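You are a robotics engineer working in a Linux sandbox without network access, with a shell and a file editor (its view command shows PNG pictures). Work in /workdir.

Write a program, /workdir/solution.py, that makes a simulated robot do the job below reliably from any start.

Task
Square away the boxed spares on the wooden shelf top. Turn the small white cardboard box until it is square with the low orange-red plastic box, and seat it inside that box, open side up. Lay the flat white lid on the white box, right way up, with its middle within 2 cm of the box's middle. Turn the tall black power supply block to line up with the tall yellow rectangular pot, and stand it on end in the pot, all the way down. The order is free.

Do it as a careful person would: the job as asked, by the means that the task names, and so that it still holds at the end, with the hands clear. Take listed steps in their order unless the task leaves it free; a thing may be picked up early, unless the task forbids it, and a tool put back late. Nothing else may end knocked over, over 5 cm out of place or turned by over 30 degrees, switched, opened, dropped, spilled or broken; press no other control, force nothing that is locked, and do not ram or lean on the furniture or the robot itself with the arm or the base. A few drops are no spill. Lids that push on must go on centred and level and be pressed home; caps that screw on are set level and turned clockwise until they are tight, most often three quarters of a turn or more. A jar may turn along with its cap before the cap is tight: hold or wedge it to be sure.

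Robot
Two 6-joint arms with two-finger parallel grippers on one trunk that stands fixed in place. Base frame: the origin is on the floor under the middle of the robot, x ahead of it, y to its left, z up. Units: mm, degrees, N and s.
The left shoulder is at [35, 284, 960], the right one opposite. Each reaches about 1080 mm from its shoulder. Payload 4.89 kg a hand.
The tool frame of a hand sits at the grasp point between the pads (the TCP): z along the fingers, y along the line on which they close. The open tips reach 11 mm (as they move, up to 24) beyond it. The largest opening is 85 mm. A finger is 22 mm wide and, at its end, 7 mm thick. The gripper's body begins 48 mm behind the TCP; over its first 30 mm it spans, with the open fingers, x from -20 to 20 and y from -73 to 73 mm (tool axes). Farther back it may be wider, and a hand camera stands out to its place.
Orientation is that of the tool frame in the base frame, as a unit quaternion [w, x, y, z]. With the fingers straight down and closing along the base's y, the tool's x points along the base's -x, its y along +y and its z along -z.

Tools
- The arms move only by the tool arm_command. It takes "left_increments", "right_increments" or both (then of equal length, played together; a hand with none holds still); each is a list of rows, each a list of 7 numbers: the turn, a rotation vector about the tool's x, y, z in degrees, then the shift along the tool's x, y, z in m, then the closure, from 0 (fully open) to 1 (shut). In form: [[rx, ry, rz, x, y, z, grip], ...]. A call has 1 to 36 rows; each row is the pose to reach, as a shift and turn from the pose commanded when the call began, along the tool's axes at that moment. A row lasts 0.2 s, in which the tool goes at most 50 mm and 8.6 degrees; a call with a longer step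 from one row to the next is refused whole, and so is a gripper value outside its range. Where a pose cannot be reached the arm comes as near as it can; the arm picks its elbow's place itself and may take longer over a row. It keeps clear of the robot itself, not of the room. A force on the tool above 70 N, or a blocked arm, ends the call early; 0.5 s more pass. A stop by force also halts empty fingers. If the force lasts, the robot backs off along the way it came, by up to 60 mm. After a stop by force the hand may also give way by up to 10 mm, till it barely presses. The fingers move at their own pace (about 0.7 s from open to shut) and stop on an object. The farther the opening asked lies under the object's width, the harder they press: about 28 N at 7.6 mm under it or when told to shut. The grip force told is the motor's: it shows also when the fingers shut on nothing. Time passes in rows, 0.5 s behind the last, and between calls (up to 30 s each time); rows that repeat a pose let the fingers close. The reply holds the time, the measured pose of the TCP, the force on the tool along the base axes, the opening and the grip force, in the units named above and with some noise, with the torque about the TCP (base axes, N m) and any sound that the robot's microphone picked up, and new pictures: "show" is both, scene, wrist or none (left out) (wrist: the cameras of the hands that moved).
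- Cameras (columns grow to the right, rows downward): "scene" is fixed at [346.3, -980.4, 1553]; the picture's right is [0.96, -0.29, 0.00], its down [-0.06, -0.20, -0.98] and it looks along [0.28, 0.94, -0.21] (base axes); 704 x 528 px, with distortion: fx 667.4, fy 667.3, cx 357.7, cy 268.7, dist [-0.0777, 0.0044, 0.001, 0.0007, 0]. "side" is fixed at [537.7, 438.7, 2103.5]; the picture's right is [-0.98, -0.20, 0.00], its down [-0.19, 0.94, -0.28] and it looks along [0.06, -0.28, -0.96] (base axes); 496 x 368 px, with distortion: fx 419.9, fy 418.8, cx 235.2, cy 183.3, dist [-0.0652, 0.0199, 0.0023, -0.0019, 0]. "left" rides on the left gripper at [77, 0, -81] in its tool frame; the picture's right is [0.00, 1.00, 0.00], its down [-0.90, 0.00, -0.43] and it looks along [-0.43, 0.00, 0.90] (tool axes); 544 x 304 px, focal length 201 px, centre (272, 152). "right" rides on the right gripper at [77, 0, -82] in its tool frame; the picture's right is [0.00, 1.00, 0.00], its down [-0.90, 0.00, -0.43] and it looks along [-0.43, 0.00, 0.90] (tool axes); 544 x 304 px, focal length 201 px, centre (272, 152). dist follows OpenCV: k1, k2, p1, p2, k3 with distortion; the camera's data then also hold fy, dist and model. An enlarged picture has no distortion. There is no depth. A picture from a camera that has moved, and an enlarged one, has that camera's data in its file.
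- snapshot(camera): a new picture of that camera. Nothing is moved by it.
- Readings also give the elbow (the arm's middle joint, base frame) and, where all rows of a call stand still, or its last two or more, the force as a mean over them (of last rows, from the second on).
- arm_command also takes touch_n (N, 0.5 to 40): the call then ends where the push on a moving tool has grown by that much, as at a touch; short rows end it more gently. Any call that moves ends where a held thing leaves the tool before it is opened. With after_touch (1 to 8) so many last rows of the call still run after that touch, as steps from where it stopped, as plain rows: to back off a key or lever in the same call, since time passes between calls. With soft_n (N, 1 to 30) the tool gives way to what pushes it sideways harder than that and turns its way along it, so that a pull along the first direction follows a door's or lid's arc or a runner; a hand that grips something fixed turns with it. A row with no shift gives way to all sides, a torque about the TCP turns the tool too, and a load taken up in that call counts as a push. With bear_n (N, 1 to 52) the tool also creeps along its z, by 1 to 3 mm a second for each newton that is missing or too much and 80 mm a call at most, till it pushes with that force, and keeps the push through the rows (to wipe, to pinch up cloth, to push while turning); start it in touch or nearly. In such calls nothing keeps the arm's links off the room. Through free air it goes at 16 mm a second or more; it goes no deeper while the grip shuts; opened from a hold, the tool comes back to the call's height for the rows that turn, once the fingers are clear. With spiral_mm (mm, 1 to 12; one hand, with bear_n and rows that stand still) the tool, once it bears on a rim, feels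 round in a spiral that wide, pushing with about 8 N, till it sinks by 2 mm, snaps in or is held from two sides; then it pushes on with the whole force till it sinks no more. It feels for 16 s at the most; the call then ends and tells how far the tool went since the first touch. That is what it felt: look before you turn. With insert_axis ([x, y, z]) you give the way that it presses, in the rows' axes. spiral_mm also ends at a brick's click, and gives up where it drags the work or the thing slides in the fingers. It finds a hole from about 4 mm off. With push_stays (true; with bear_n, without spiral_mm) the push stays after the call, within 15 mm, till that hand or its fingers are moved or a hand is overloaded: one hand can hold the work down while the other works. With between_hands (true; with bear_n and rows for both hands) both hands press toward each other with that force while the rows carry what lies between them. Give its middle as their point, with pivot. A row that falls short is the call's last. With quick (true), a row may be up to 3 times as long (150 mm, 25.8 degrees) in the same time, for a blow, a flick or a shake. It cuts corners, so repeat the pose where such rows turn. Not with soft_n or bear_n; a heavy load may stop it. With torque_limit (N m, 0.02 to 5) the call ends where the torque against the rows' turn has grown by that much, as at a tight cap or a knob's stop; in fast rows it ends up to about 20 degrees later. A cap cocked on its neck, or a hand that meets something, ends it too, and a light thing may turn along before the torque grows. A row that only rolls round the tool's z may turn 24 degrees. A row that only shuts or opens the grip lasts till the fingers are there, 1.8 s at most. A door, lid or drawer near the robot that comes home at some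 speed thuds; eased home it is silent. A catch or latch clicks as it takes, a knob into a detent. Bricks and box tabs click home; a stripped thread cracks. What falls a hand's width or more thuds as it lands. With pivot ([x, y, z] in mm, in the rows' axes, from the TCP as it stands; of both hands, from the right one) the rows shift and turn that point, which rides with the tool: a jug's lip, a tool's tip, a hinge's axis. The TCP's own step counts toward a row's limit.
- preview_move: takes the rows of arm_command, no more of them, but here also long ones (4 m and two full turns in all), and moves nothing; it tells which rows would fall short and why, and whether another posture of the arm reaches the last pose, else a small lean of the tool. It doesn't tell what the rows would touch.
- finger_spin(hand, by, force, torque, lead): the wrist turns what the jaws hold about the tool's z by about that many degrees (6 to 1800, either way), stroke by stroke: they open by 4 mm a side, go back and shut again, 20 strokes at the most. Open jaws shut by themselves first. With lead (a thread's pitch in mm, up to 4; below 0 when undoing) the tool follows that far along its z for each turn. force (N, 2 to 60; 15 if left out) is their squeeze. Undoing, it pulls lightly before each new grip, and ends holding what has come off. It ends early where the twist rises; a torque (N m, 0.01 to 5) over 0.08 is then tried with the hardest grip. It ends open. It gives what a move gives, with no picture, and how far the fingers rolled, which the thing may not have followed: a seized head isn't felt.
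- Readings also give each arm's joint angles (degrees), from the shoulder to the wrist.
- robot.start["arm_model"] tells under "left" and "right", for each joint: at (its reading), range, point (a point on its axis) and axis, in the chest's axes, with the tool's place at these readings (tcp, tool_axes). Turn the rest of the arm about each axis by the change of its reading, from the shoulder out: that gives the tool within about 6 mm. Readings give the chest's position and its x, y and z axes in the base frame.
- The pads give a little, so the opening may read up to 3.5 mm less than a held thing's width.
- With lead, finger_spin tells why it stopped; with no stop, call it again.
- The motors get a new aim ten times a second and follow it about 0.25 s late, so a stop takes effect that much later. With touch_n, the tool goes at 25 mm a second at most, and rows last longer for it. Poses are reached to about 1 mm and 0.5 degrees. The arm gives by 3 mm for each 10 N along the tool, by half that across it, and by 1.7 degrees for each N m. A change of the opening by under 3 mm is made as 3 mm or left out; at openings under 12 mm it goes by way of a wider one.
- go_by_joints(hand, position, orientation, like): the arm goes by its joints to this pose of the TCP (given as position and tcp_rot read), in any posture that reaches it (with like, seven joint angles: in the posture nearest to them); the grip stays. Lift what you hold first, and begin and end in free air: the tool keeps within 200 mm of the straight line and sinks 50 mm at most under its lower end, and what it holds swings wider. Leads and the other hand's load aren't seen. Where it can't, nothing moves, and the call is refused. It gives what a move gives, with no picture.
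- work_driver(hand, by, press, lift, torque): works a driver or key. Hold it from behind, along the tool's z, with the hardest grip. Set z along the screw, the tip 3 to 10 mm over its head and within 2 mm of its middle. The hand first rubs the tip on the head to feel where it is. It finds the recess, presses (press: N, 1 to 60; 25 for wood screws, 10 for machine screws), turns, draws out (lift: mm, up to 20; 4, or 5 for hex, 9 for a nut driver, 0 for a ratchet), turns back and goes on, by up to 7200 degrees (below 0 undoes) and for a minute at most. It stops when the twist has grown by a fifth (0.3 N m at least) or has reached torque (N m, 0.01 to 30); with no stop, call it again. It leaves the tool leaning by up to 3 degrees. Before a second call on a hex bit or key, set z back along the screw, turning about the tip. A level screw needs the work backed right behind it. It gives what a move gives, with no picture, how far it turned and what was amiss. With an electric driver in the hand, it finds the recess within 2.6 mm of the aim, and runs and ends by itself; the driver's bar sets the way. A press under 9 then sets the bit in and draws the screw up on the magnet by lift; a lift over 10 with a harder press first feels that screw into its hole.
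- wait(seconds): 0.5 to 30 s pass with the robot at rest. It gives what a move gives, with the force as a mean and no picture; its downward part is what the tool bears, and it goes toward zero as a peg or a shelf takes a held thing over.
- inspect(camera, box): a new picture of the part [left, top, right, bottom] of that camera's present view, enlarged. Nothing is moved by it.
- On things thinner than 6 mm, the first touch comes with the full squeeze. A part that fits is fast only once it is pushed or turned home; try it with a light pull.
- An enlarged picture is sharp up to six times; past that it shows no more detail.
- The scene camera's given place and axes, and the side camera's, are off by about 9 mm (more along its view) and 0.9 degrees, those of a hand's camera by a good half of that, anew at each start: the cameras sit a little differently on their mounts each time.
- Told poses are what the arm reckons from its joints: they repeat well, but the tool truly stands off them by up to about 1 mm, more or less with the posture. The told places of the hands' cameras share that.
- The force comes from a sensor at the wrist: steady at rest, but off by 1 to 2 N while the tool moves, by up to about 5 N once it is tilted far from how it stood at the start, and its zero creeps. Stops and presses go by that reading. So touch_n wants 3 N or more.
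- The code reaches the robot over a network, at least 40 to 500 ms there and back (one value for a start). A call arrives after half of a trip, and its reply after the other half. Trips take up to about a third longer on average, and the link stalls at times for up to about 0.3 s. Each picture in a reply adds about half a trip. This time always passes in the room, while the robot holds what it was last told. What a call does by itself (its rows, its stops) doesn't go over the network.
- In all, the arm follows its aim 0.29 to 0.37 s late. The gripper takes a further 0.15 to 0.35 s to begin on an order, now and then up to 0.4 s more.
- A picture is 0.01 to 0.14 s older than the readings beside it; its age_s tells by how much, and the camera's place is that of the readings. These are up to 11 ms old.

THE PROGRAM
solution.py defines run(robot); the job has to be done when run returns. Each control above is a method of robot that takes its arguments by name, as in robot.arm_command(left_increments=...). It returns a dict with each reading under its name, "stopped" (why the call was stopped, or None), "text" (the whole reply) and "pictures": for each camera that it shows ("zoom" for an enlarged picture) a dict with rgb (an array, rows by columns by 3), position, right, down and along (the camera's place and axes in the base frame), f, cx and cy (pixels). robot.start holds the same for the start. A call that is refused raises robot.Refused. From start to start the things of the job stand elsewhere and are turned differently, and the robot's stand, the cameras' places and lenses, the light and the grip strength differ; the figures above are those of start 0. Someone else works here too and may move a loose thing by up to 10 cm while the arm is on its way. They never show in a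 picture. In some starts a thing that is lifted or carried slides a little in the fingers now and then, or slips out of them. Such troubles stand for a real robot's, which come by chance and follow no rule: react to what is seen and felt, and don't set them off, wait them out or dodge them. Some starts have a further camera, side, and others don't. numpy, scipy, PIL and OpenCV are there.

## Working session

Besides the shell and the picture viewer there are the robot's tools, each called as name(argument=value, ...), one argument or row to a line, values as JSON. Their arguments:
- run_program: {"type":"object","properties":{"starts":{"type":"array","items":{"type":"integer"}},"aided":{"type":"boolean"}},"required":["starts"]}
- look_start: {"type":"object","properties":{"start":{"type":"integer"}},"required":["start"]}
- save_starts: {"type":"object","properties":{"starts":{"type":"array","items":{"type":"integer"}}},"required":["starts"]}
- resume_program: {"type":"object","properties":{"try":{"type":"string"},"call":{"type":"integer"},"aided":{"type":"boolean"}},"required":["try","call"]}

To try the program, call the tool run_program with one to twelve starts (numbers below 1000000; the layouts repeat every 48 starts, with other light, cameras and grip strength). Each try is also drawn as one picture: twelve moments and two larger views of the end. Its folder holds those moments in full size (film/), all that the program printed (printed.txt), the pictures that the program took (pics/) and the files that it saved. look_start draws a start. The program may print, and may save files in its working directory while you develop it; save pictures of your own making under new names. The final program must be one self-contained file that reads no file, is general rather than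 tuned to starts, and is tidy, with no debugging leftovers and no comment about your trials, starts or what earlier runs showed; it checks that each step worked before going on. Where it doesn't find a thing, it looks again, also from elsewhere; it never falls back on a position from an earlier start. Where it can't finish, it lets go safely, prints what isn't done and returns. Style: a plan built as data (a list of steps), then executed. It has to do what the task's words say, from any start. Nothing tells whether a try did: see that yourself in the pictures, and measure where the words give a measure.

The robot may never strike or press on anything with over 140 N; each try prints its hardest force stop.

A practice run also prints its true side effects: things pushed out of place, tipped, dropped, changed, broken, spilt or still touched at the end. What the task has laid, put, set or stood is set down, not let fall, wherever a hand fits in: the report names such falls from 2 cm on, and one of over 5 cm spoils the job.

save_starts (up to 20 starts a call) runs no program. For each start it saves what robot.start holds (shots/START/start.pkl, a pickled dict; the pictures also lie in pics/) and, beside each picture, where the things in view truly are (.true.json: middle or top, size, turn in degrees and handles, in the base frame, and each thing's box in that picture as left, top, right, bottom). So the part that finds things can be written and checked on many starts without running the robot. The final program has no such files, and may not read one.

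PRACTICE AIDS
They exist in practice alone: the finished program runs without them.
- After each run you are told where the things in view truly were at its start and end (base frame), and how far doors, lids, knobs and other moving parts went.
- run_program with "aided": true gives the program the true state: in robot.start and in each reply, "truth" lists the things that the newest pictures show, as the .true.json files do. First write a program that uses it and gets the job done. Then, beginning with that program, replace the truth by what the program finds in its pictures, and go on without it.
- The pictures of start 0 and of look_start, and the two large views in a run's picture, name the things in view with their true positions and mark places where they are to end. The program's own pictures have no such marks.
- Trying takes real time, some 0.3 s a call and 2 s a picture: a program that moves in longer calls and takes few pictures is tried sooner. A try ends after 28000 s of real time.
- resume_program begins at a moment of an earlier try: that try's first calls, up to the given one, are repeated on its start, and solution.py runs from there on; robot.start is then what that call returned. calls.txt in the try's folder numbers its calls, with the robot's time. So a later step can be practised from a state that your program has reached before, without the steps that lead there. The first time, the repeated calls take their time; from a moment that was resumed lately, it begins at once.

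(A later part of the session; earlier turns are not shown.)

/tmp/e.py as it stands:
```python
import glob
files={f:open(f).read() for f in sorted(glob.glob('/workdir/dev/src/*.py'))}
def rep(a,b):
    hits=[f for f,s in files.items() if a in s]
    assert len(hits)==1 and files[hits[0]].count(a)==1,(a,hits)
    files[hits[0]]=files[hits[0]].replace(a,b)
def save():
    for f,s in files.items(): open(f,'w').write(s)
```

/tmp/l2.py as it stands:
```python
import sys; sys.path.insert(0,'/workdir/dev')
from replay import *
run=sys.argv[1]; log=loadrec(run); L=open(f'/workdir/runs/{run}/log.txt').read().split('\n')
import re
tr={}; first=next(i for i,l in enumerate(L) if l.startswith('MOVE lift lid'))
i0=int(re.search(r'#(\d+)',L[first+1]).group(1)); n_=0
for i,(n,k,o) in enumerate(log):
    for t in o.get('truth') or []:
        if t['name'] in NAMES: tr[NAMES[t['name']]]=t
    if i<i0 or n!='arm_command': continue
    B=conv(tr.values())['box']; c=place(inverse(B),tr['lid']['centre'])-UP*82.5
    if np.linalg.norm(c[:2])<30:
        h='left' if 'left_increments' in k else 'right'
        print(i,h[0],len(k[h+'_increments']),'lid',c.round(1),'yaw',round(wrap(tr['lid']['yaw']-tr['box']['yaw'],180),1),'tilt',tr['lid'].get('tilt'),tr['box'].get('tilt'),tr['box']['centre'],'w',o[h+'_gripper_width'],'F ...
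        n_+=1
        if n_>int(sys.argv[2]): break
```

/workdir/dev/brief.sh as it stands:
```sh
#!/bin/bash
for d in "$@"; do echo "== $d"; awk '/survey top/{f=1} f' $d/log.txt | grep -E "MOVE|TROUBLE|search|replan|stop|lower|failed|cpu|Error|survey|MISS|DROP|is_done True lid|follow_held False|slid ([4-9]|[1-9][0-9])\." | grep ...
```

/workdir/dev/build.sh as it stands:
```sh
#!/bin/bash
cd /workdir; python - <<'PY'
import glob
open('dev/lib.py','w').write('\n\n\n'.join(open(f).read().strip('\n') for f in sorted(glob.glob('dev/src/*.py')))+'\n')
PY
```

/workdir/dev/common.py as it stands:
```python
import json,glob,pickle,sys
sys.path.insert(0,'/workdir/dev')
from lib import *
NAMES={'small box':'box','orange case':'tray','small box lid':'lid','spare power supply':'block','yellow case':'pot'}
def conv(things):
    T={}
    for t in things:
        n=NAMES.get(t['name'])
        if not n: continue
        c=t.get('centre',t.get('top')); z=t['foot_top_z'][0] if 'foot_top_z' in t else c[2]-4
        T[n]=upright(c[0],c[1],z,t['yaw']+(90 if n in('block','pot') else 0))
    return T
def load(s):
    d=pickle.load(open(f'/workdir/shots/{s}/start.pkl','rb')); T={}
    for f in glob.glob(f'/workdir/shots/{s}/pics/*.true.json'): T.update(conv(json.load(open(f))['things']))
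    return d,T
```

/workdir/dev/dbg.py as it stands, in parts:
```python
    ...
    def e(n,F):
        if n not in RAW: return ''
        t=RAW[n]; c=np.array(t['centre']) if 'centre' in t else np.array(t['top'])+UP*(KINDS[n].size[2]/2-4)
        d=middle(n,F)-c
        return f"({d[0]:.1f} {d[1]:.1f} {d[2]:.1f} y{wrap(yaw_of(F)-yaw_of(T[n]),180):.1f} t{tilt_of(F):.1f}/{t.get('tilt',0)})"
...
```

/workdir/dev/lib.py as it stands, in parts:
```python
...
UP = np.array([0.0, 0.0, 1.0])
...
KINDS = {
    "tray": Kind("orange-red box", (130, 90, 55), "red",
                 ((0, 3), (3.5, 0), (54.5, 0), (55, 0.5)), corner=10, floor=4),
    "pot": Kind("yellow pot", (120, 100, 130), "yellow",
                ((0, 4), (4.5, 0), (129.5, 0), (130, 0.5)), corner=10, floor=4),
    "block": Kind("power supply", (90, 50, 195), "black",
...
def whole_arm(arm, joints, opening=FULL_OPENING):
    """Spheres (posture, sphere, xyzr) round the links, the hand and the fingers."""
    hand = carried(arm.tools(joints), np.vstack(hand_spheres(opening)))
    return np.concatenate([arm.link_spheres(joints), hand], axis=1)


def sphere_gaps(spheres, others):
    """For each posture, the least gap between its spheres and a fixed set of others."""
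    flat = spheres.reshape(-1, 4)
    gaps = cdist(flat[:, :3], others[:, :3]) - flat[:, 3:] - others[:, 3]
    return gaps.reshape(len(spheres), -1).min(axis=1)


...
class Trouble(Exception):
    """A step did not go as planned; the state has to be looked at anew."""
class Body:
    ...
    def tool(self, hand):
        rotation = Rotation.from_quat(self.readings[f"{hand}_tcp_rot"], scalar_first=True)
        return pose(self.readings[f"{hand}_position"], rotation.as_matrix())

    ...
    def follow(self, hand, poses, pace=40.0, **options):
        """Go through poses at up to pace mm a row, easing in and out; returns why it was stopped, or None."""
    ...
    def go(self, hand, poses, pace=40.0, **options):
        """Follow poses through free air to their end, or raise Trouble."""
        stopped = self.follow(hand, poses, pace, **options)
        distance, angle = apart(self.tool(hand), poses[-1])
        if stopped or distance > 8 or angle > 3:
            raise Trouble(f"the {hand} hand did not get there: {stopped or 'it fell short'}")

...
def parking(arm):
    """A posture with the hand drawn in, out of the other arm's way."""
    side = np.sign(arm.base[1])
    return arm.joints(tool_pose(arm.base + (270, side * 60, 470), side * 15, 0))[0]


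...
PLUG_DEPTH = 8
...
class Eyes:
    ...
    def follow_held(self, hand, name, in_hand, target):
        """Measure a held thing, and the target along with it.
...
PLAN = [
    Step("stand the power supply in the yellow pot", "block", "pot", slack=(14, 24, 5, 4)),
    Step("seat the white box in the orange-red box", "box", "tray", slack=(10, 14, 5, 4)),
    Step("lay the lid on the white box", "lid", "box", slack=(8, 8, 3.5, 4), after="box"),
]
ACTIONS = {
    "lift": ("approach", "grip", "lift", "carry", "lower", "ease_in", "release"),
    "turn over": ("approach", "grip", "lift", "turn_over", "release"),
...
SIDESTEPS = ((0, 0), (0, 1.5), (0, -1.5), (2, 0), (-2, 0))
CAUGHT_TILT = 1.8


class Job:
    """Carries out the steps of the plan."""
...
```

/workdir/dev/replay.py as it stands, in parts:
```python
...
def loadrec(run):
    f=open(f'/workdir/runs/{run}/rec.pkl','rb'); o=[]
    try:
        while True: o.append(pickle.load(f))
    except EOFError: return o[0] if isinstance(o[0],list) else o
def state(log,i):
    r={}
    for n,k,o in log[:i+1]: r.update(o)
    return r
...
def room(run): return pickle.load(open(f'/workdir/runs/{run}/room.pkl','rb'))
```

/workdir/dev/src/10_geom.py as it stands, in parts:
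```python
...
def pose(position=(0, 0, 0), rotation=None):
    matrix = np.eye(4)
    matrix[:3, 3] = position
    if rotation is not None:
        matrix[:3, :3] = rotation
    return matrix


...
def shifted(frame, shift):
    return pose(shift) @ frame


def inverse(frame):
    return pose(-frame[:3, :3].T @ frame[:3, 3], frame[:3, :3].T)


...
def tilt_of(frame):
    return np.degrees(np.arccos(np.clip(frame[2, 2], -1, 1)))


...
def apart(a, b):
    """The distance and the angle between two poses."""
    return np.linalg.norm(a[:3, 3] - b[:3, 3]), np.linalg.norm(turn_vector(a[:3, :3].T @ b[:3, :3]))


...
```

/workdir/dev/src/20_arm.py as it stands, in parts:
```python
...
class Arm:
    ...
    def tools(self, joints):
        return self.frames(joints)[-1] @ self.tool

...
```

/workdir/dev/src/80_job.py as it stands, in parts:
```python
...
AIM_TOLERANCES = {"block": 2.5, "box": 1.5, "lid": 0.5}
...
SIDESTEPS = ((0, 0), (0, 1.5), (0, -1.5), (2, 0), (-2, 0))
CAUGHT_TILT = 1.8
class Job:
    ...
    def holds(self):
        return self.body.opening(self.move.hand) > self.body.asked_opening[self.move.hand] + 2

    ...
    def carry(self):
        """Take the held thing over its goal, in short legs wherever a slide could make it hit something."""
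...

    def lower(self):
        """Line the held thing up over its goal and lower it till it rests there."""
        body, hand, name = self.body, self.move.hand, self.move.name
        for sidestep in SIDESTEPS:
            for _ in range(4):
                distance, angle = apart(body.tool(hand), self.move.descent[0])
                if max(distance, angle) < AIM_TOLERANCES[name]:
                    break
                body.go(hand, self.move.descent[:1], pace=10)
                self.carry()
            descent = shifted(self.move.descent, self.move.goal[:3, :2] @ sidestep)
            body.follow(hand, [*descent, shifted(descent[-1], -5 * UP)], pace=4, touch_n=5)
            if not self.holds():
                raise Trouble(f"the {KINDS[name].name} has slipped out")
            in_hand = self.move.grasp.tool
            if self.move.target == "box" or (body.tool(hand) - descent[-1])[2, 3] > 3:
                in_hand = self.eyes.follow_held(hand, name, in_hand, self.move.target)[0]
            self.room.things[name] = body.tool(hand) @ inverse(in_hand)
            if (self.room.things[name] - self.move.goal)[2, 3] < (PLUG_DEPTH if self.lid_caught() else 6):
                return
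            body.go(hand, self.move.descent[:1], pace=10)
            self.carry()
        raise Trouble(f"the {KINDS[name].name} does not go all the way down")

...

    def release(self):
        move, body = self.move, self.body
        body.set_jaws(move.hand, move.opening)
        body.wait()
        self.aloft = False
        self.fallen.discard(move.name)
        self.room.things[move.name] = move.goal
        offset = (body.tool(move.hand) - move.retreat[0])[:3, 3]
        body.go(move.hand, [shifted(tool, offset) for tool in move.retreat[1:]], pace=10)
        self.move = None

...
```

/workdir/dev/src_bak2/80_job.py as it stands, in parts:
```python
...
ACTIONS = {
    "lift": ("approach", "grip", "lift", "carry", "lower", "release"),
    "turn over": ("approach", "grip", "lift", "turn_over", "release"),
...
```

run_program(
  starts=[102,103,105,106],
  aided=true,
)

```text
start 102: the program ran to its end; ended at 340 s after 239 calls; force stops 0; side effects: none; picture: runs/040_start102/film.png
truly, at the start (base frame, mm): small box middle [560.0, 163.0, 1142.0], turned -2.0 degrees; orange case top [706.0, -14.0, 1104.0], turned 124.0 degrees; small box lid middle [564.0, 377.0, 1105.0], turned 15.0 degrees; spare power supply middle [832.0, -107.0, 1197.0], turned -82.0 degrees; plastic box middle [706.0, -14.0, 1127.0], turned 124.0 degrees
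truly, at the end (base frame, mm): small box middle [706.0, -14.0, 1146.0], turned 124.0 degrees; orange case top [705.0, -14.0, 1104.0], turned 124.0 degrees; small box lid middle [707.0, -15.0, 1191.0], turned -57.0 degrees; spare power supply middle [832.0, -107.0, 1197.0], turned -82.0 degrees
bias (2, 2)
Not done: lay the lid on the white box.

start 103: the program ran to its end; ended at 285 s after 232 calls; force stops 0; side effects: none; picture: runs/040_start103/film.png
truly, at the start (base frame, mm): small box middle [608.0, 89.0, 1142.0], turned -80.0 degrees; orange case top [766.0, 26.0, 1104.0], turned -33.0 degrees; small box lid middle [655.0, 287.0, 1105.0], turned 15.0 degrees; spare power supply middle [785.0, -165.0, 1197.0], turned 11.0 degrees; yellow case top [915.0, -114.0, 1104.0], turned 131.0 degrees
truly, at the end (base frame, mm): small box middle [765.0, 26.0, 1146.0], turned -33.0 degrees; orange case top [765.0, 26.0, 1104.0], turned -33.0 degrees; small box lid middle [765.0, 26.0, 1186.0], turned -32.0 degrees; spare power supply middle [785.0, -165.0, 1197.0], turned 11.0 degrees; yellow case top [915.0, -114.0, 1104.0], turned 131.0 degrees
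bias (2, 2)

start 105: the program ran to its end; ended at 372 s after 427 calls; force stops 0; side effects: none; picture: runs/040_start105/film.png
truly, at the start (base frame, mm): small box middle [786.0, 146.0, 1142.0], turned 137.0 degrees; orange case top [684.0, -21.0, 1104.0], turned -8.0 degrees; small box lid middle [643.0, 332.0, 1105.0], turned 15.0 degrees; spare power supply middle [788.0, -131.0, 1197.0], turned 144.0 degrees; yellow case top [910.0, -3.0, 1104.0], turned -45.0 degrees; plastic box middle [684.0, -21.0, 1127.0], turned -8.0 degrees
truly, at the end (base frame, mm): small box middle [682.0, -20.0, 1146.0], turned 172.0 degrees; orange case top [683.0, -20.0, 1104.0], turned -8.0 degrees; small box lid middle [682.0, -20.0, 1186.0], turned -7.0 degrees; spare power supply middle [788.0, -131.0, 1197.0], turned 144.0 degrees; yellow case top [910.0, -3.0, 1104.0], turned -45.0 degrees
bias (0, 2.2)
lay the lid on the white box: the white lid does not go all the way down

start 106: the program ran to its end; ended at 291 s after 195 calls; force stops 0; side effects: none; picture: runs/040_start106/film.png
truly, at the start (base frame, mm): small box middle [608.0, 99.0, 1142.0], turned -89.0 degrees; orange case top [741.0, 17.0, 1104.0], turned -9.0 degrees; small box lid middle [535.0, 272.0, 1105.0], turned 15.0 degrees; spare power supply middle [727.0, -167.0, 1197.0], turned -107.0 degrees; yellow case top [847.0, -110.0, 1104.0], turned -50.0 degrees
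truly, at the end (base frame, mm): small box middle [740.0, 15.0, 1146.0], turned -10.0 degrees; orange case top [741.0, 17.0, 1104.0], turned -9.0 degrees; small box lid middle [741.0, 15.0, 1186.0], turned -10.0 degrees; spare power supply middle [727.0, -167.0, 1197.0], turned -107.0 degrees; yellow case top [847.0, -110.0, 1104.0], turned -50.0 degrees
bias (0, -2.2)
```

```bash
cd /workdir; for s in 102 103 105 106; do echo == $s; python /tmp/l2.py 040_start$s 60 | grep -E "STOP|w 7" | head -14; done; W=190 dev/brief.sh runs/040_start102 | tail; tail -12 runs/040_start102/log.txt | cut -c1-200
```

```text
== 102
185 l 13 lid [-3.3 -1.4  7.5] yaw 0.0 tilt 0 0 [706.0, -14.0, 1146.0] w 60.1 F [0.3, 0.4, 1.9] STOP
197 l 14 lid [-3.1 -2.8  7.5] yaw 0.0 tilt 0 0 [706.0, -14.0, 1146.0] w 60.1 F [-0.3, -0.3, 1.4] STOP
209 l 13 lid [-3.6  0.   6.5] yaw -1.0 tilt 4 0 [706.0, -14.0, 1146.0] w 60.1 F [-0.6, -0.1, 0.1] STOP
214 l 1 lid [-1.4 -0.3  4.5] yaw -1.0 tilt 4 0 [706.0, -14.0, 1146.0] w 75.2 F [0.2, -0.3, 0.1] 
216 l 7 lid [-1.4 -0.3  4.5] yaw -1.0 tilt 4 0 [706.0, -14.0, 1146.0] w 75.2 F [-0.3, -0.5, -0.2] 
238 l 20 lid [-1.4 -0.3  4.5] yaw -1.0 tilt 4 0 [706.0, -14.0, 1146.0] w 75.2 F [0.0, -0.1, 0.4] 
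== 103
180 l 13 lid [2.8 3.  7.5] yaw 1.0 tilt 0 0 [765.0, 26.0, 1146.0] w 59.8 F [-0.4, 0.4, 0.8] STOP
195 l 14 lid [2.3 3.9 7.5] yaw 0.0 tilt 0 0 [765.0, 26.0, 1146.0] w 59.8 F [-0.1, 0.3, 1.3] STOP
210 l 13 lid [2.2 0.3 5.5] yaw 1.0 tilt 3 0 [765.0, 26.0, 1146.0] w 59.8 F [-0.3, 0.5, -0.6] STOP
216 l 1 lid [ 0.   0.  -0.5] yaw 1.0 tilt 0 0 [765.0, 26.0, 1146.0] w 75.1 F [0.1, 0.3, -0.5] 
218 l 7 lid [ 0.   0.  -0.5] yaw 1.0 tilt 0 0 [765.0, 26.0, 1146.0] w 75.1 F [-0.4, -0.1, -0.4] 
231 l 20 lid [ 0.   0.  -0.5] yaw 1.0 tilt 0 0 [765.0, 26.0, 1146.0] w 75.1 F [0.3, 0.3, -0.2] 
== 105
184 l 13 lid [ 0.3 -2.   7.5] yaw 0.0 tilt 0 0 [684.0, -21.0, 1146.0] w 60.1 F [-0.1, 0.8, 1.5] STOP
204 l 14 lid [ 0.6 -4.   7.5] yaw 0.0 tilt 0 0 [684.0, -21.0, 1146.0] w 60.1 F [-0.2, 0.6, 0.8] STOP
234 l 13 lid [-0.7 -2.1  7.5] yaw 0.0 tilt 0 0 [683.0, -21.0, 1146.0] w 60.1 F [-0.3, 0.3, 1.8] STOP
249 l 13 lid [-1.7 -2.3  7.5] yaw 0.0 tilt 1 0 [683.0, -21.0, 1146.0] w 60.1 F [-0.4, 0.9, 0.6] STOP
264 l 13 lid [ 2.3 -1.7  7.5] yaw 0.0 tilt 0 0 [683.0, -20.0, 1146.0] w 60.1 F [0.0, 1.0, 1.1] STOP
366 l 13 lid [ 1.3 -1.8  7.5] yaw 0.0 tilt 0 0 [683.0, -20.0, 1146.0] w 60.1 F [0.7, 0.9, 1.6] STOP
381 l 14 lid [ 0.6 -4.   7.5] yaw 0.0 tilt 0 0 [682.0, -20.0, 1146.0] w 60.1 F [0.4, 0.8, 1.6] STOP
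406 l 13 lid [-1.  -0.1  3.5] yaw 0.0 tilt 0 0 [682.0, -20.0, 1147.0] w 60.1 F [-0.4, 1.2, -0.2] STOP
411 l 1 lid [ 0.   0.  -0.5] yaw 1.0 tilt 0 0 [682.0, -20.0, 1146.0] w 75.1 F [-0.5, 0.7, 0.7] 
413 l 7 lid [ 0.   0.  -0.5] yaw 1.0 tilt 0 0 [682.0, -20.0, 1146.0] w 75.1 F [0.1, 1.1, -0.2] 
426 l 20 lid [ 0.   0.  -0.5] yaw 1.0 tilt 0 0 [682.0, -20.0, 1146.0] w 75.1 F [0.7, 0.6, 0.0] 
== 106
170 l 13 lid [ 1.3 -1.8  7.5] yaw 1.0 tilt 0 0 [740.0, 16.0, 1146.0] w 60.0 F [-1.8, 0.4, 2.5] STOP
178 l 13 lid [1.  0.2 3.5] yaw 1.0 tilt 0 0 [740.0, 15.0, 1147.0] w 60.0 F [-1.1, 0.4, 1.2] STOP
182 l 1 lid [ 1.   0.2 -0.5] yaw 0.0 tilt 0 0 [740.0, 15.0, 1146.0] w 75.2 F [-1.1, 0.5, 1.0] 
184 l 8 lid [ 1.   0.2 -0.5] yaw 0.0 tilt 0 0 [740.0, 15.0, 1146.0] w 75.2 F [-1.5, 0.8, -0.1] 
194 l 21 lid [ 1.   0.2 -0.5] yaw 0.0 tilt 0 0 [740.0, 15.0, 1146.0] w 75.2 F [-0.8, -0.1, 0.1] 
== runs/040_start102
#47 survey top 1099.9 t=96.4
MOVE lift box  tilt 0 tray l t-20 b0 z79 l0 h79 e36 c1.5 allow 0
#110 lower [-0.1  0.3 -0.2]
MOVE lift lid  tilt 0 box l t15 b4 z24 l0 h36 e30 c2.7 allow 0
#212 lower [ 0.9 -2.5  6.7]
cpu 51 pics 168 rss 392
#219 is_done False lid true [-1.4 -0.3  0. ] y-1 t4 seen [-1.2 -0.3  4.2] t4.4
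#223 check ok lrsd box s0.73/31.0 d0.8(1.1 -0.3 0.3 y-0.8 t0.0/0) tray s0.77/207.0 d0.8(1.6 -0.2 -0.2 y-0.2 t0.0/0) lid s0.83/187.0 d1.1(0.9 0.0 -0.6 y0.1 t4.4/4) ev0.94 plugFalse
#223 is_done True box true [-0.6 -0.8  0. ] y0 t0 seen [-0.3 -0.3  0. ] t0.0
#226 check ok lrs lid s0.85/192.0 d1.1(0.8 0.1 -0.5 y0.1 t4.4/4) box s0.73/31.0 d0.8(1.1 -0.2 0.3 y-0.8 t0.0/0) ev0.94 plugFalse
#226 is_done False lid true [-1.4 -0.3  0. ] y-1 t4 seen [-1.4 -0.2  4.1] t4.4
#230 check ok lrsd box s0.74/31.0 d0.8(1.1 -0.3 0.4 y-0.8 t0.0/0) tray s0.79/207.0 d0.8(1.6 -0.2 -0.1 y-0.2 t0.0/0) lid s0.83/190.0 d1.1(1.0 -0.0 -0.6 y0.1 t4.4/4) ev0.93 plugFalse
#230 is_done True box true [-0.6 -0.8  0. ] y0 t0 seen [-0.3 -0.4  0. ] t0.0
#233 check ok lrs lid s0.84/192.0 d1.1(0.9 0.0 -0.5 y0.1 t4.4/4) box s0.74/31.0 d0.9(1.1 -0.2 0.4 y-0.8 t0.0/0) ev0.94 plugFalse
#233 is_done False lid true [-1.4 -0.3  0. ] y-1 t4 seen [-1.5 -0.2  4.1] t4.4
#237 check ok lrsd box s0.74/31.0 d0.8(1.1 -0.3 0.4 y-0.8 t0.0/0) tray s0.81/207.0 d0.8(1.6 -0.2 -0.1 y-0.2 t0.0/0) lid s0.83/190.0 d1.1(1.0 -0.1 -0.6 y0.1 t4.4/4) ev0.94 plugFalse
#237 is_done True box true [-0.6 -0.8  0. ] y0 t0 seen [-0.3 -0.4  0. ] t0.0
cpu 51 pics 168 rss 392
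```

```bash
cd /workdir; python - <<'E'
exec(open('/tmp/e.py').read())
s=files['/workdir/dev/src/80_job.py']
a=s.index('    def lower(self):'); b=s.index('    def release(self):')
new='''    def line_up(self):
        for _ in range(4):
            if max(apart(self.body.tool(self.move.hand), self.move.descent[0])) < AIM_TOLERANCES[self.move.name]:
                return
            self.hover()

    def hover(self):
        self.body.go(self.move.hand, self.move.descent[:1], pace=10)
        self.carry()

    def touch_down(self, tools):
        """Follow the tool poses till the held thing rests on something; returns its pose."""
        move, body = self.move, self.body
        body.follow(move.hand, [*tools, shifted(tools[-1], -5 * UP)], pace=4, touch_n=5)
        if not self.holds():
            raise Trouble(f"the {KINDS[move.name].name} has slipped out")
        in_hand = move.grasp.tool
        if move.target == "box" or (body.tool(move.hand) - tools[-1])[2, 3] > 3:
            in_hand = self.eyes.follow_held(move.hand, move.name, in_hand, move.target)[0]
        self.move = replace(move, grasp=replace(move.grasp, tool=in_hand))
        self.room.things[move.name] = body.tool(move.hand) @ inverse(in_hand)
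        return self.room.things[move.name]

    def ease_in(self, lid):
        """A lid tilts where one end of its plug has caught on the rim; move it on toward its low end."""
        downhill = lid[:3, 2] * (1, 1, 0) / np.linalg.norm(lid[:2, 2])
        raised = shifted(self.body.tool(self.move.hand), UP)
        moved = shifted(raised, EASING_SHIFT * downhill)
        self.body.follow(self.move.hand, [raised, moved], pace=2)
        return self.touch_down([shifted(moved, -3 * UP)])

    def lower(self):
        """Line the held thing up over its goal and lower it till it rests there."""
        for sidestep in SIDESTEPS:
            self.line_up()
            frame = self.touch_down(shifted(self.move.descent, self.move.goal[:3, :2] @ sidestep))
            if self.move.target == "box" and tilt_of(frame) > CAUGHT_TILT:
                frame = self.ease_in(frame)
            height = (frame - self.move.goal)[2, 3]
            if height < LEAST_DOWN:
                return
            self.hover()
        raise Trouble(f"the {KINDS[self.move.name].name} does not go all the way down")

'''
print(s[a:b])
E
```

```text
    def lower(self):
        """Line the held thing up over its goal and lower it till it rests there."""
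        body, hand, name = self.body, self.move.hand, self.move.name
        for sidestep in SIDESTEPS:
            for _ in range(4):
                distance, angle = apart(body.tool(hand), self.move.descent[0])
                if max(distance, angle) < AIM_TOLERANCES[name]:
                    break
                body.go(hand, self.move.descent[:1], pace=10)
                self.carry()
            descent = shifted(self.move.descent, self.move.goal[:3, :2] @ sidestep)
            body.follow(hand, [*descent, shifted(descent[-1], -5 * UP)], pace=4, touch_n=5)
            if not self.holds():
                raise Trouble(f"the {KINDS[name].name} has slipped out")
            in_hand = self.move.grasp.tool
            if self.move.target == "box" or (body.tool(hand) - descent[-1])[2, 3] > 3:
                in_hand = self.eyes.follow_held(hand, name, in_hand, self.move.target)[0]
            self.room.things[name] = body.tool(hand) @ inverse(in_hand)
            if (self.room.things[name] - self.move.goal)[2, 3] < (PLUG_DEPTH if self.lid_caught() else 6):
                return
            body.go(hand, self.move.descent[:1], pace=10)
            self.carry()
        raise Trouble(f"the {KINDS[name].name} does not go all the way down")

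    def lid_caught(self):
        """A lowered lid tilts where one end of its plug has caught on the box's rim."""
        return self.move.target == "box" and tilt_of(self.room.things["lid"]) > CAUGHT_TILT

    def ease_in(self):
        """Shift a lid that has caught toward its low end."""
        if self.lid_caught():
            downhill = self.room.things["lid"][:3, 2] * (1, 1, 0)
            raised = shifted(self.body.tool(self.move.hand), 1.5 * UP)
            self.body.go(self.move.hand, [raised, shifted(raised, 2.5 * downhill / np.linalg.norm(downhill))], pace=2)
```

```bash
cd /workdir; python - <<'E'
exec(open('/tmp/e.py').read())
f='/workdir/dev/src/80_job.py'; s=files[f]
a=s.index('    def lower(self):'); b=s.index('    def release(self):')
new='''    def hover(self):
        self.body.go(self.move.hand, self.move.descent[:1], pace=10)
        self.carry()

    def line_up(self):
        for _ in range(4):
            if max(apart(self.body.tool(self.move.hand), self.move.descent[0])) < AIM_TOLERANCES[self.move.name]:
                return
            self.hover()

    def touch_down(self, tools):
        """Follow the tool poses till the held thing rests on something; returns its pose."""
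        move, body, in_hand = self.move, self.body, self.move.grasp.tool
        body.follow(move.hand, [*tools, shifted(tools[-1], -5 * UP)], pace=4, touch_n=5)
        if not self.holds():
            raise Trouble(f"the {KINDS[move.name].name} has slipped out")
        if move.target == "box" or (body.tool(move.hand) - tools[-1])[2, 3] > 3:
            in_hand = self.eyes.follow_held(move.hand, move.name, in_hand, move.target)[0]
        self.room.things[move.name] = body.tool(move.hand) @ inverse(in_hand)
        return self.room.things[move.name]

    def ease_in(self, lid):
        """A lid tilts where one end of its plug has caught on the rim; move it toward its low end and down."""
        raised = shifted(self.body.tool(self.move.hand), 1.5 * UP)
        moved = shifted(raised, EASING_SHIFT * lid[:3, 2] * (1, 1, 0) / np.linalg.norm(lid[:2, 2]))
        self.body.follow(self.move.hand, [raised, moved], pace=2)
        return self.touch_down([shifted(moved, -3 * UP)])

    def lower(self):
        """Line the held thing up over its goal and lower it till it rests there; a lid may at last stay on the rim."""
        is_lid = self.move.target == "box"
        for sidestep in SIDESTEPS:
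            self.line_up()
            frame = self.touch_down(shifted(self.move.descent, self.move.goal[:3, :2] @ sidestep))
            if is_lid and tilt_of(frame) > CAUGHT_TILT:
                frame = self.ease_in(frame)
            if (frame - self.move.goal)[2, 3] < (PLUG_DEPTH + 2 if is_lid and sidestep == SIDESTEPS[-1] else 6):
                return
            self.hover()
        raise Trouble(f"the {KINDS[self.move.name].name} does not go all the way down")

'''
files[f]=s[:a]+new+s[b:]
rep('"lower", "ease_in", "release")','"lower", "release")')
rep("CAUGHT_TILT = 1.8\n","CAUGHT_TILT = 1.8\nEASING_SHIFT = 4\n")
save()
E
dev/build.sh; python dev/lint.py dev/lib.py; cat > solution.py <<'E'
import sys; sys.path.insert(0,'/workdir/dev')
import dbg, lib, random, numpy as np
def run(robot):
    r=random.Random(int(abs(robot.start['left_position'][0])*10))
    bias=r.choice([(2.5,0),(-2.5,0),(0,3.5),(3,0),(2,2),(-2.5,-1)])
    print('bias',bias)
    lower=lib.Job.lower; steps=np.array(lib.SIDESTEPS,float)
    def low(s):
        lib.SIDESTEPS=[tuple(x) for x in steps+np.array(bias)*(s.move.target=='box')]
        return lower(s)
    lib.Job.lower=low
    lib.PLAN[:]=lib.PLAN[1:]
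    dbg.run(robot)
E
```

```text
unused top run
undefined set()
long []
```

run_program(
  starts=[102,104,105,106,107,108],
  aided=true,
)

```text
start 102: the program ran to its end; ended at 364 s after 271 calls; force stops 0; side effects: none; picture: runs/041_start102/film.png
truly, at the start (base frame, mm): small box middle [560.0, 163.0, 1142.0], turned -2.0 degrees; orange case top [706.0, -14.0, 1104.0], turned 124.0 degrees; small box lid middle [564.0, 377.0, 1105.0], turned 15.0 degrees; spare power supply middle [832.0, -107.0, 1197.0], turned -82.0 degrees; plastic box middle [706.0, -14.0, 1127.0], turned 124.0 degrees
truly, at the end (base frame, mm): small box middle [706.0, -14.0, 1146.0], turned -57.0 degrees; orange case top [705.0, -14.0, 1104.0], turned 124.0 degrees; small box lid middle [706.0, -14.0, 1186.0], turned -57.0 degrees; spare power supply middle [832.0, -107.0, 1197.0], turned -82.0 degrees; yellow case top [910.0, -3.0, 1104.0], turned -45.0 degrees
bias (2, 2)
seat the white box in the orange-red box: the white box is not seen as it was

start 104: the program ran to its end; ended at 272 s after 235 calls; force stops 0; side effects: none; picture: runs/041_start104/film.png
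truly, at the start (base frame, mm): small box middle [625.0, 157.0, 1142.0], turned 98.0 degrees; orange case top [718.0, 13.0, 1104.0], turned 50.0 degrees; small box lid middle [634.0, 357.0, 1105.0], turned 15.0 degrees; spare power supply middle [883.0, -183.0, 1197.0], turned 13.0 degrees; yellow case top [945.0, -38.0, 1104.0], turned -45.0 degrees
truly, at the end (base frame, mm): small box middle [718.0, 14.0, 1146.0], turned 50.0 degrees; orange case top [718.0, 13.0, 1104.0], turned 50.0 degrees; small box lid middle [719.0, 15.0, 1186.0], turned 50.0 degrees; spare power supply middle [883.0, -183.0, 1197.0], turned 13.0 degrees; yellow case top [945.0, -38.0, 1104.0], turned -45.0 degrees
bias (-2.5, -1)
seat the white box in the orange-red box: the white box is not seen as it was

start 105: the program ran to its end; ended at 1291 s after 1490 calls; force stops 0; side effects: none; picture: runs/041_start105/film.png
truly, at the start (base frame, mm): small box middle [786.0, 146.0, 1142.0], turned 137.0 degrees; orange case top [684.0, -21.0, 1104.0], turned -8.0 degrees; small box lid middle [643.0, 332.0, 1105.0], turned 15.0 degrees; spare power supply middle [788.0, -131.0, 1197.0], turned 144.0 degrees; yellow case top [910.0, -3.0, 1104.0], turned -45.0 degrees; plastic box middle [684.0, -21.0, 1127.0], turned -8.0 degrees
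truly, at the end (base frame, mm): small box middle [681.0, -19.0, 1146.0], turned 173.0 degrees; orange case top [684.0, -21.0, 1104.0], turned -8.0 degrees; small box lid middle [678.0, -15.0, 1194.0], turned -7.0 degrees; spare power supply middle [788.0, -131.0, 1197.0], turned 144.0 degrees; yellow case top [910.0, -3.0, 1104.0], turned -45.0 degrees; plastic box middle [684.0, -21.0, 1127.0], turned -8.0 degrees
bias (0, 3.5)
lay the lid on the white box: the white lid is not seen as it was
lay the lid on the white box: the white lid is not seen as it was
lay the lid on the white box: the white lid is not seen as it was
lay the lid on the white box: the white lid is not seen as it was
lay the lid on the white box: the white lid is not seen as it was
lay the lid on the white box: the white lid is not seen as it was
lay the lid on the white box: the white lid is not seen as it was
lay the lid on the white box: the white lid is not seen as it was
lay the lid on the white box: the left hand did not get there: it fell short
lay the lid on the white box: the left hand did not get there: it fell short
lay the lid on the white box: the white lid is not seen as it was
lay the lid on the white box: the white lid is not seen as it was
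lay the lid on the white box: the white lid is not seen as it was
lay the lid on the white box: the left hand did not get there: it fell short
lay the lid on the white box: the left hand did not get there: it fell short
lay the lid on the white box: no free way for the left hand
the left hand did not get there: it fell short
Not done: lay the lid on the white box.

start 106: the program ran to its end; ended at 289 s after 205 calls; force stops 0; side effects: none; picture: runs/041_start106/film.png
truly, at the start (base frame, mm): small box middle [608.0, 99.0, 1142.0], turned -89.0 degrees; orange case top [741.0, 17.0, 1104.0], turned -9.0 degrees; small box lid middle [535.0, 272.0, 1105.0], turned 15.0 degrees; spare power supply middle [727.0, -167.0, 1197.0], turned -107.0 degrees; yellow case top [847.0, -110.0, 1104.0], turned -50.0 degrees
truly, at the end (base frame, mm): small box middle [740.0, 17.0, 1146.0], turned -9.0 degrees; orange case top [740.0, 17.0, 1104.0], turned -9.0 degrees; small box lid middle [740.0, 17.0, 1186.0], turned -9.0 degrees; spare power supply middle [727.0, -167.0, 1197.0], turned -107.0 degrees; yellow case top [847.0, -110.0, 1104.0], turned -50.0 degrees
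bias (3, 0)

start 107: the program ran to its end; ended at 456 s after 338 calls; force stops 0; side effects: none; picture: runs/041_start107/film.png
truly, at the start (base frame, mm): small box middle [448.0, -399.0, 1142.0], turned 111.0 degrees; orange case top [426.0, -567.0, 1104.0], turned 33.0 degrees; small box lid middle [605.0, -211.0, 1105.0], turned -30.0 degrees; spare power supply middle [465.0, -692.0, 1197.0], turned 90.0 degrees; yellow case top [591.0, -695.0, 1104.0], turned -90.0 degrees; plastic box middle [426.0, -567.0, 1127.0], turned 33.0 degrees
truly, at the end (base frame, mm): small box middle [424.0, -570.0, 1146.0], turned -148.0 degrees; orange case top [426.0, -567.0, 1104.0], turned 33.0 degrees; small box lid middle [424.0, -571.0, 1186.0], turned -148.0 degrees; spare power supply middle [465.0, -692.0, 1197.0], turned 90.0 degrees; yellow case top [591.0, -695.0, 1104.0], turned -90.0 degrees; plastic box middle [426.0, -567.0, 1127.0], turned 33.0 degrees; storage pot middle [591.0, -695.0, 1165.0], turned -90.0 degrees
bias (2.5, 0)

start 108: the program ran to its end; ended at 297 s after 191 calls; force stops 0; side effects: none; picture: runs/041_start108/film.png
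truly, at the start (base frame, mm): small box middle [513.0, -318.0, 1142.0], turned -108.0 degrees; orange case top [565.0, -531.0, 1104.0], turned -14.0 degrees; small box lid middle [690.0, -182.0, 1105.0], turned -30.0 degrees; spare power supply middle [419.0, -715.0, 1197.0], turned -17.0 degrees; yellow case top [546.0, -675.0, 1104.0], turned -6.0 degrees; plastic box middle [565.0, -531.0, 1127.0], turned -14.0 degrees; storage pot middle [546.0, -675.0, 1165.0], turned -6.0 degrees
truly, at the end (base frame, mm): small box middle [566.0, -532.0, 1146.0], turned 165.0 degrees; orange case top [565.0, -531.0, 1104.0], turned -14.0 degrees; small box lid middle [567.0, -531.0, 1186.0], turned -14.0 degrees; spare power supply middle [419.0, -715.0, 1197.0], turned -17.0 degrees; yellow case top [546.0, -675.0, 1104.0], turned -6.0 degrees; plastic box middle [565.0, -531.0, 1127.0], turned -14.0 degrees; storage pot middle [546.0, -675.0, 1165.0], turned -6.0 degrees
bias (3, 0)
```

```bash
cd /workdir; W=190 dev/brief.sh runs/041_start105 | sed -n 1,70p; W=190 dev/brief.sh runs/041_start107 | tail -20;  python /tmp/l2.py 041_start107 60 | grep -E "STOP|w 7" | head
```

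```text
== runs/041_start105
#49 survey top 1100.1 t=89.4
MOVE lift box  tilt 0 tray l t55 b30 z77 l0 h79 e83 c5.0 allow 0
#104 lower [0.7 0.  0.1]
MOVE lift lid  tilt 0 box l t15 b4 z24 l0 h36 e36 c2.2 allow 0
#248 lower [-1.2  4.6  7.7]
MOVE lift lid  tilt 0 box r t-10 b4 z23 l0 h36 e27 c0.8 allow 0
#267 check MISS {'lid'} lrsd lid s0.91/179.0 d1.1(1.2 0.2 1.4) ev0.58 plugFalse
#267 approach TROUBLE the white lid is not seen as it was
MOVE lift lid  tilt 0 box l t15 b4 z24 l0 h36 e34 c0.8 allow 0
#287 check MISS {'lid'} lrsd lid s0.90/160.0 d1.0(0.5 -0.1 1.1) ev0.66 plugFalse
#287 approach TROUBLE the white lid is not seen as it was
MOVE lift lid  tilt 0 box r t-25 b2 z24 l0 h36 e53 c1.3 allow 0
#307 check MISS {'lid'} lrsd lid s0.89/186.0 d0.9(0.4 0.1 1.7) ev0.62 plugFalse
#307 approach TROUBLE the white lid is not seen as it was
MOVE lift lid  tilt 0 box l t30 b0 z24 l0 h36 e59 c1.5 allow 0
#327 check MISS {'lid'} lrsd lid s0.78/170.0 d1.2(-0.0 -0.1 1.5) ev0.66 plugFalse
#327 approach TROUBLE the white lid is not seen as it was
MOVE lift lid  tilt 0 box l t45 b6 z24 l0 h36 e75 c2.3 allow 0
#346 check MISS {'lid'} lrd lid s0.79/153.0 d1.4(0.8 -0.2 1.1) ev0.64 plugFalse
#346 approach TROUBLE the white lid is not seen as it was
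MOVE lift lid  tilt 0 box r t-40 b4 z24 l0 h36 e69 c2.4 allow 0
#364 check MISS {'lid'} lrd lid s0.78/149.0 d1.2(-1.2 0.1 2.7) ev0.61 plugFalse
#364 approach TROUBLE the white lid is not seen as it was
MOVE lift lid  tilt 0 box r t-10 b26 z23 l0 h36 e35 c3.5 allow 0
#383 check MISS {'lid'} lrsd lid s0.86/207.0 d1.0(0.2 0.1 1.8) ev0.64 plugFalse
#383 approach TROUBLE the white lid is not seen as it was
MOVE lift lid  tilt 0 box r t10 b26 z23 l0 h36 e35 c3.5 allow 0
#407 check MISS {'lid'} lrsd lid s0.86/190.0 d1.1(-0.3 -0.0 1.3) ev0.63 plugFalse
#407 approach TROUBLE the white lid is not seen as it was
MOVE lift lid  tilt 0 box r t-55 b9 z22 l0 h36 e81 c4.2 allow 0
#416 approach TROUBLE the left hand did not get there: it fell short
MOVE lift lid  tilt 0 box l t25 b28 z24 l0 h36 e58 c4.3 allow 0
#426 approach TROUBLE the left hand did not get there: it fell short
MOVE lift lid  tilt 0 box r t-25 b28 z24 l0 h36 e57 c4.3 allow 0
#446 check MISS {'lid'} lrsd lid s0.80/214.0 d1.0(-0.7 0.1 2.1) ev0.66 plugFalse
#446 approach TROUBLE the white lid is not seen as it was
MOVE lift lid  tilt 0 box l t15 b4 z24 l0 h36 e35 c4.8 allow 0
#466 check MISS {'lid'} lrsd lid s0.84/164.0 d1.0(0.1 -0.2 1.9) ev0.67 plugFalse
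#466 approach TROUBLE the white lid is not seen as it was
MOVE lift lid  tilt 0 box r t-10 b4 z23 l0 h36 e26 c4.8 allow 0
#486 check MISS {'lid'} lrsd lid s0.88/177.0 d1.1(1.9 -0.1 1.8) ev0.59 plugFalse
#486 approach TROUBLE the white lid is not seen as it was
MOVE lift lid  tilt 0 box r t-5 b42 z22 l0 h36 e27 c4.9 allow 0
#629 lower [-1.8  3.8  8.4]
MOVE lift lid  tilt 0 box r t5 b42 z22 l0 h36 e30 c4.8 allow 0
#786 lower [-2.   3.7  7.9]
MOVE lift lid  tilt 0 box r t-5 b42 z22 l0 h36 e31 c4.7 allow 0
#937 lower [-1.4  3.5  7.8]
MOVE lift lid  tilt 0 box r t-5 b42 z22 l0 h36 e29 c4.8 allow 0
#1039 lower [-1.9  3.4  7.9]
MOVE lift lid  tilt 0 box r t5 b42 z22 l0 h36 e29 c4.8 allow 0
#1181 lower [-1.7  4.1  7.9]
MOVE lift lid  tilt 0 box r t-5 b42 z22 l0 h36 e31 c4.7 allow 0
#1293 lower [-1.3  3.8  8.1]
MOVE lift lid  tilt 0 box r t5 b42 z22 l0 h36 e30 c4.8 allow 0
#1455 lower [-2.4  3.9  8. ]
MOVE lift lid  tilt 0 box r t-5 b42 z22 l0 h36 e31 c4.7 allow 0
#1463 approach TROUBLE the left hand did not get there: it fell short
MOVE lift lid  tilt 0 box r t5 b42 z22 l0 h36 e31 c4.7 allow 0
#1472 approach TROUBLE the left hand did not get there: it fell short
MOVE lift lid  tilt 0 box l t40 b34 z24 l0 h36 e75 c5.0 allow 0
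#1481 approach TROUBLE no free way for the left hand
cpu 89 pics 1071 rss 399
== runs/041_start107
#31 survey top 1099.0 t=67.2
MOVE lift box  tilt 0 tray r t-35 b15 z79 l0 h79 e61 c3.9 allow 0
#101 lower [ 0.3 -0.5  0.1]
MOVE lift lid  tilt 0 None l t15 b4 z24 l0 h22 e33 c0.9 allow 0
#144 lower [0.2 0.6 0. ]
MOVE lift lid  tilt 0 box r t-40 b4 z24 l0 h36 e42 c10.9 allow 0
#155 aim failed
#195 lower [-1.4 -0.4  3.8]
MOVE lift lid  tilt 4 box r t-5 b28 z22 l0 h36 e82 c3.3 allow 0
#321 lower [0.1 0.1 5.6]
#328 is_done True lid true [0.5 0.8 0. ] y0 t0 seen [-0.3  0.9  0.2] t0.8
#336 is_done True lid true [0.5 0.8 0. ] y0 t0 seen [-0.3  0.8 -0. ] t0.8
cpu 83 pics 233 rss 361
189 r 13 lid [-2.2  0.3  4.5] yaw 0.0 tilt 4 0 [427.0, -568.0, 1147.0] w 60.2 F [0.6, 0.0, 0.0] STOP
193 r 5 lid [-2.2  0.3  4.5] yaw 0.0 tilt 4 0 [423.0, -570.0, 1146.0] w 60.2 F [0.7, 0.0, 1.7] STOP
196 r 1 lid [-2.8 -0.6  4.5] yaw 0.0 tilt 4 0 [423.0, -570.0, 1146.0] w 75.2 F [0.7, 0.0, -0.2] 
198 r 8 lid [-2.8 -0.6  4.5] yaw 0.0 tilt 4 0 [423.0, -570.0, 1146.0] w 75.2 F [0.3, 0.0, -0.5] 
201 r 9 lid [-2.8 -0.6  4.5] yaw 0.0 tilt 4 0 [423.0, -570.0, 1146.0] w 75.2 F [0.1, 0.3, -0.6] 
202 l 28 lid [-2.8 -0.6  4.5] yaw 0.0 tilt 4 0 [423.0, -570.0, 1146.0] w 74.9 F [1.3, 0.8, 0.1] 
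207 r 12 lid [-2.8 -0.6  4.5] yaw 0.0 tilt 4 0 [423.0, -570.0, 1146.0] w 75.2 F [-0.2, -0.1, 0.3] 
212 r 2 lid [-2.8 -0.6  4.5] yaw 0.0 tilt 4 0 [423.0, -570.0, 1146.0] w 75.2 F [0.0, 0.2, 0.2] 
242 r 13 lid [-3.1  0.7  7.5] yaw 1.0 tilt 1 0 [423.0, -570.0, 1146.0] w 60.2 F [-0.1, 0.4, 0.7] STOP
264 r 14 lid [-1.6 -2.5  7.5] yaw 1.0 tilt 0 0 [424.0, -571.0, 1146.0] w 60.2 F [-0.2, 0.5, 0.2] STOP
```

```bash
cd /workdir; cat > /tmp/l3.py <<'E'
import sys; sys.path.insert(0,'/workdir/dev')
from replay import *
log=loadrec('041_start105')
arms={h:Arm(log[0][2],h) for h in HANDS}
print('park',parking(arms['left']).round())
for i in list(range(396,428))+list(range(1455,1490)):
    n,k,o=log[i]
    if n!='arm_command': continue
    r=state(log,i); h='left' if 'left_increments' in k else 'right'
    sp={x:whole_arm(arms[x],np.array(r[f'{x}_joint angles'])[MOVING_JOINTS],r[f'{x}_gripper_width']) for x in HANDS}
    print(i,h,len(k[h+'_increments']),r[h+'_position'],r[h+'_joint angles'],'gap',sphere_gaps(sp['left'],sp['right'][0]).round(),o['text'].split('\n')[0][:330] if 'short' in o['text'] or 'near' in o['text'] else '')
E
python /tmp/l3.py
```

```text
park [-41. -15.  55.  40.  90. -27.]
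396 left 16 [330.5, 479.9, 1429.1] [-41.6, -15.1, 0.0, 55.0, 40.2, 89.8, -26.6] gap [344.] 
397 right 30 [646.9, -11.6, 1263.3] [26.0, 30.7, 0.0, 34.8, 73.6, 95.8, 33.6] gap [344.] 
398 left 18 [446.9, -40.2, 1330.2] [52.8, 3.3, 0.0, 82.1, 121.3, 132.7, 43.1] gap [68.] 
403 right 11 [655.3, -12.3, 1213.5] [25.6, 28.0, 0.0, 47.0, 83.6, 95.6, 32.7] gap [56.] 
409 right 1 [655.3, -12.3, 1213.4] [25.6, 28.0, 0.0, 47.0, 83.6, 95.6, 32.7] gap [56.] 
410 right 11 [646.2, -10.7, 1263.2] [26.1, 30.1, 0.0, 36.0, 74.7, 95.6, 33.1] gap [66.] 
416 left 28 [146.8, 367.0, 1561.8] [-1.9, -42.8, 0.0, 63.2, 68.8, 108.8, 4.6] gap [436.] time_s: 488.3
418 right 1 [646.3, -11.0, 1263.1] [26.0, 30.1, 0.0, 36.0, 74.7, 95.6, 33.1] gap [436.] 
419 right 11 [637.6, -9.8, 1312.2] [26.5, 35.7, 0.0, 18.3, 62.5, 95.7, 33.5] gap [432.] 
425 right 19 [329.3, -479.1, 1429.8] [-41.4, -14.9, 0.0, 54.7, 39.7, 90.1, -26.2] gap [471.] 
426 left 21 [403.0, 284.2, 1526.5] [10.9, -18.0, 0.0, 61.8, 82.1, 105.7, 10.9] gap [457.] time_s: 505.4
1456 right 1 [638.4, -10.1, 1212.3] [25.2, 29.4, 0.0, 43.1, 76.2, 92.1, 32.5] gap [52.] 
1458 right 7 [634.2, -9.5, 1262.4] [25.3, 33.1, 0.0, 29.3, 66.0, 92.1, 32.7] gap [59.] 
1463 left 19 [383.2, 12.5, 1350.5] [-91.4, -63.1, 0.0, 50.0, -28.8, 42.2, -69.3] gap [112.] time_s: 1257.8
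1465 right 1 [634.2, -9.5, 1262.3] [25.3, 33.1, 0.0, 29.3, 66.0, 92.1, 32.7] gap [113.] 
1466 right 11 [629.9, -9.5, 1306.1] [25.5, 43.7, 0.0, 2.2, 49.8, 92.1, 32.8] gap [100.] time_s: 1263.0
1472 left 19 [382.9, 13.3, 1350.4] [-91.3, -63.1, 0.0, 50.2, -28.5, 42.2, -69.1] gap [100.] time_s: 1268.7
1474 right 1 [629.8, -9.6, 1305.9] [25.5, 43.7, 0.0, 2.2, 49.8, 92.1, 32.8] gap [100.] 
1475 right 11 [628.1, -11.0, 1309.8] [25.4, 41.8, 0.0, 5.3, 51.5, 92.0, 32.7] gap [100.] time_s: 1272.3
1481 right 19 [330.3, -479.5, 1431.0] [-41.3, -14.7, 0.0, 54.4, 39.7, 90.0, -26.5] gap [121.] 
1483 left 1 [382.9, 13.3, 1350.4] [-91.3, -63.1, 0.0, 50.2, -28.5, 42.2, -69.1] gap [121.] 
1484 left 11 [382.9, 13.3, 1350.4] [-91.3, -63.1, 0.0, 50.2, -28.5, 42.2, -69.1] gap [121.] time_s: 1286.5
```

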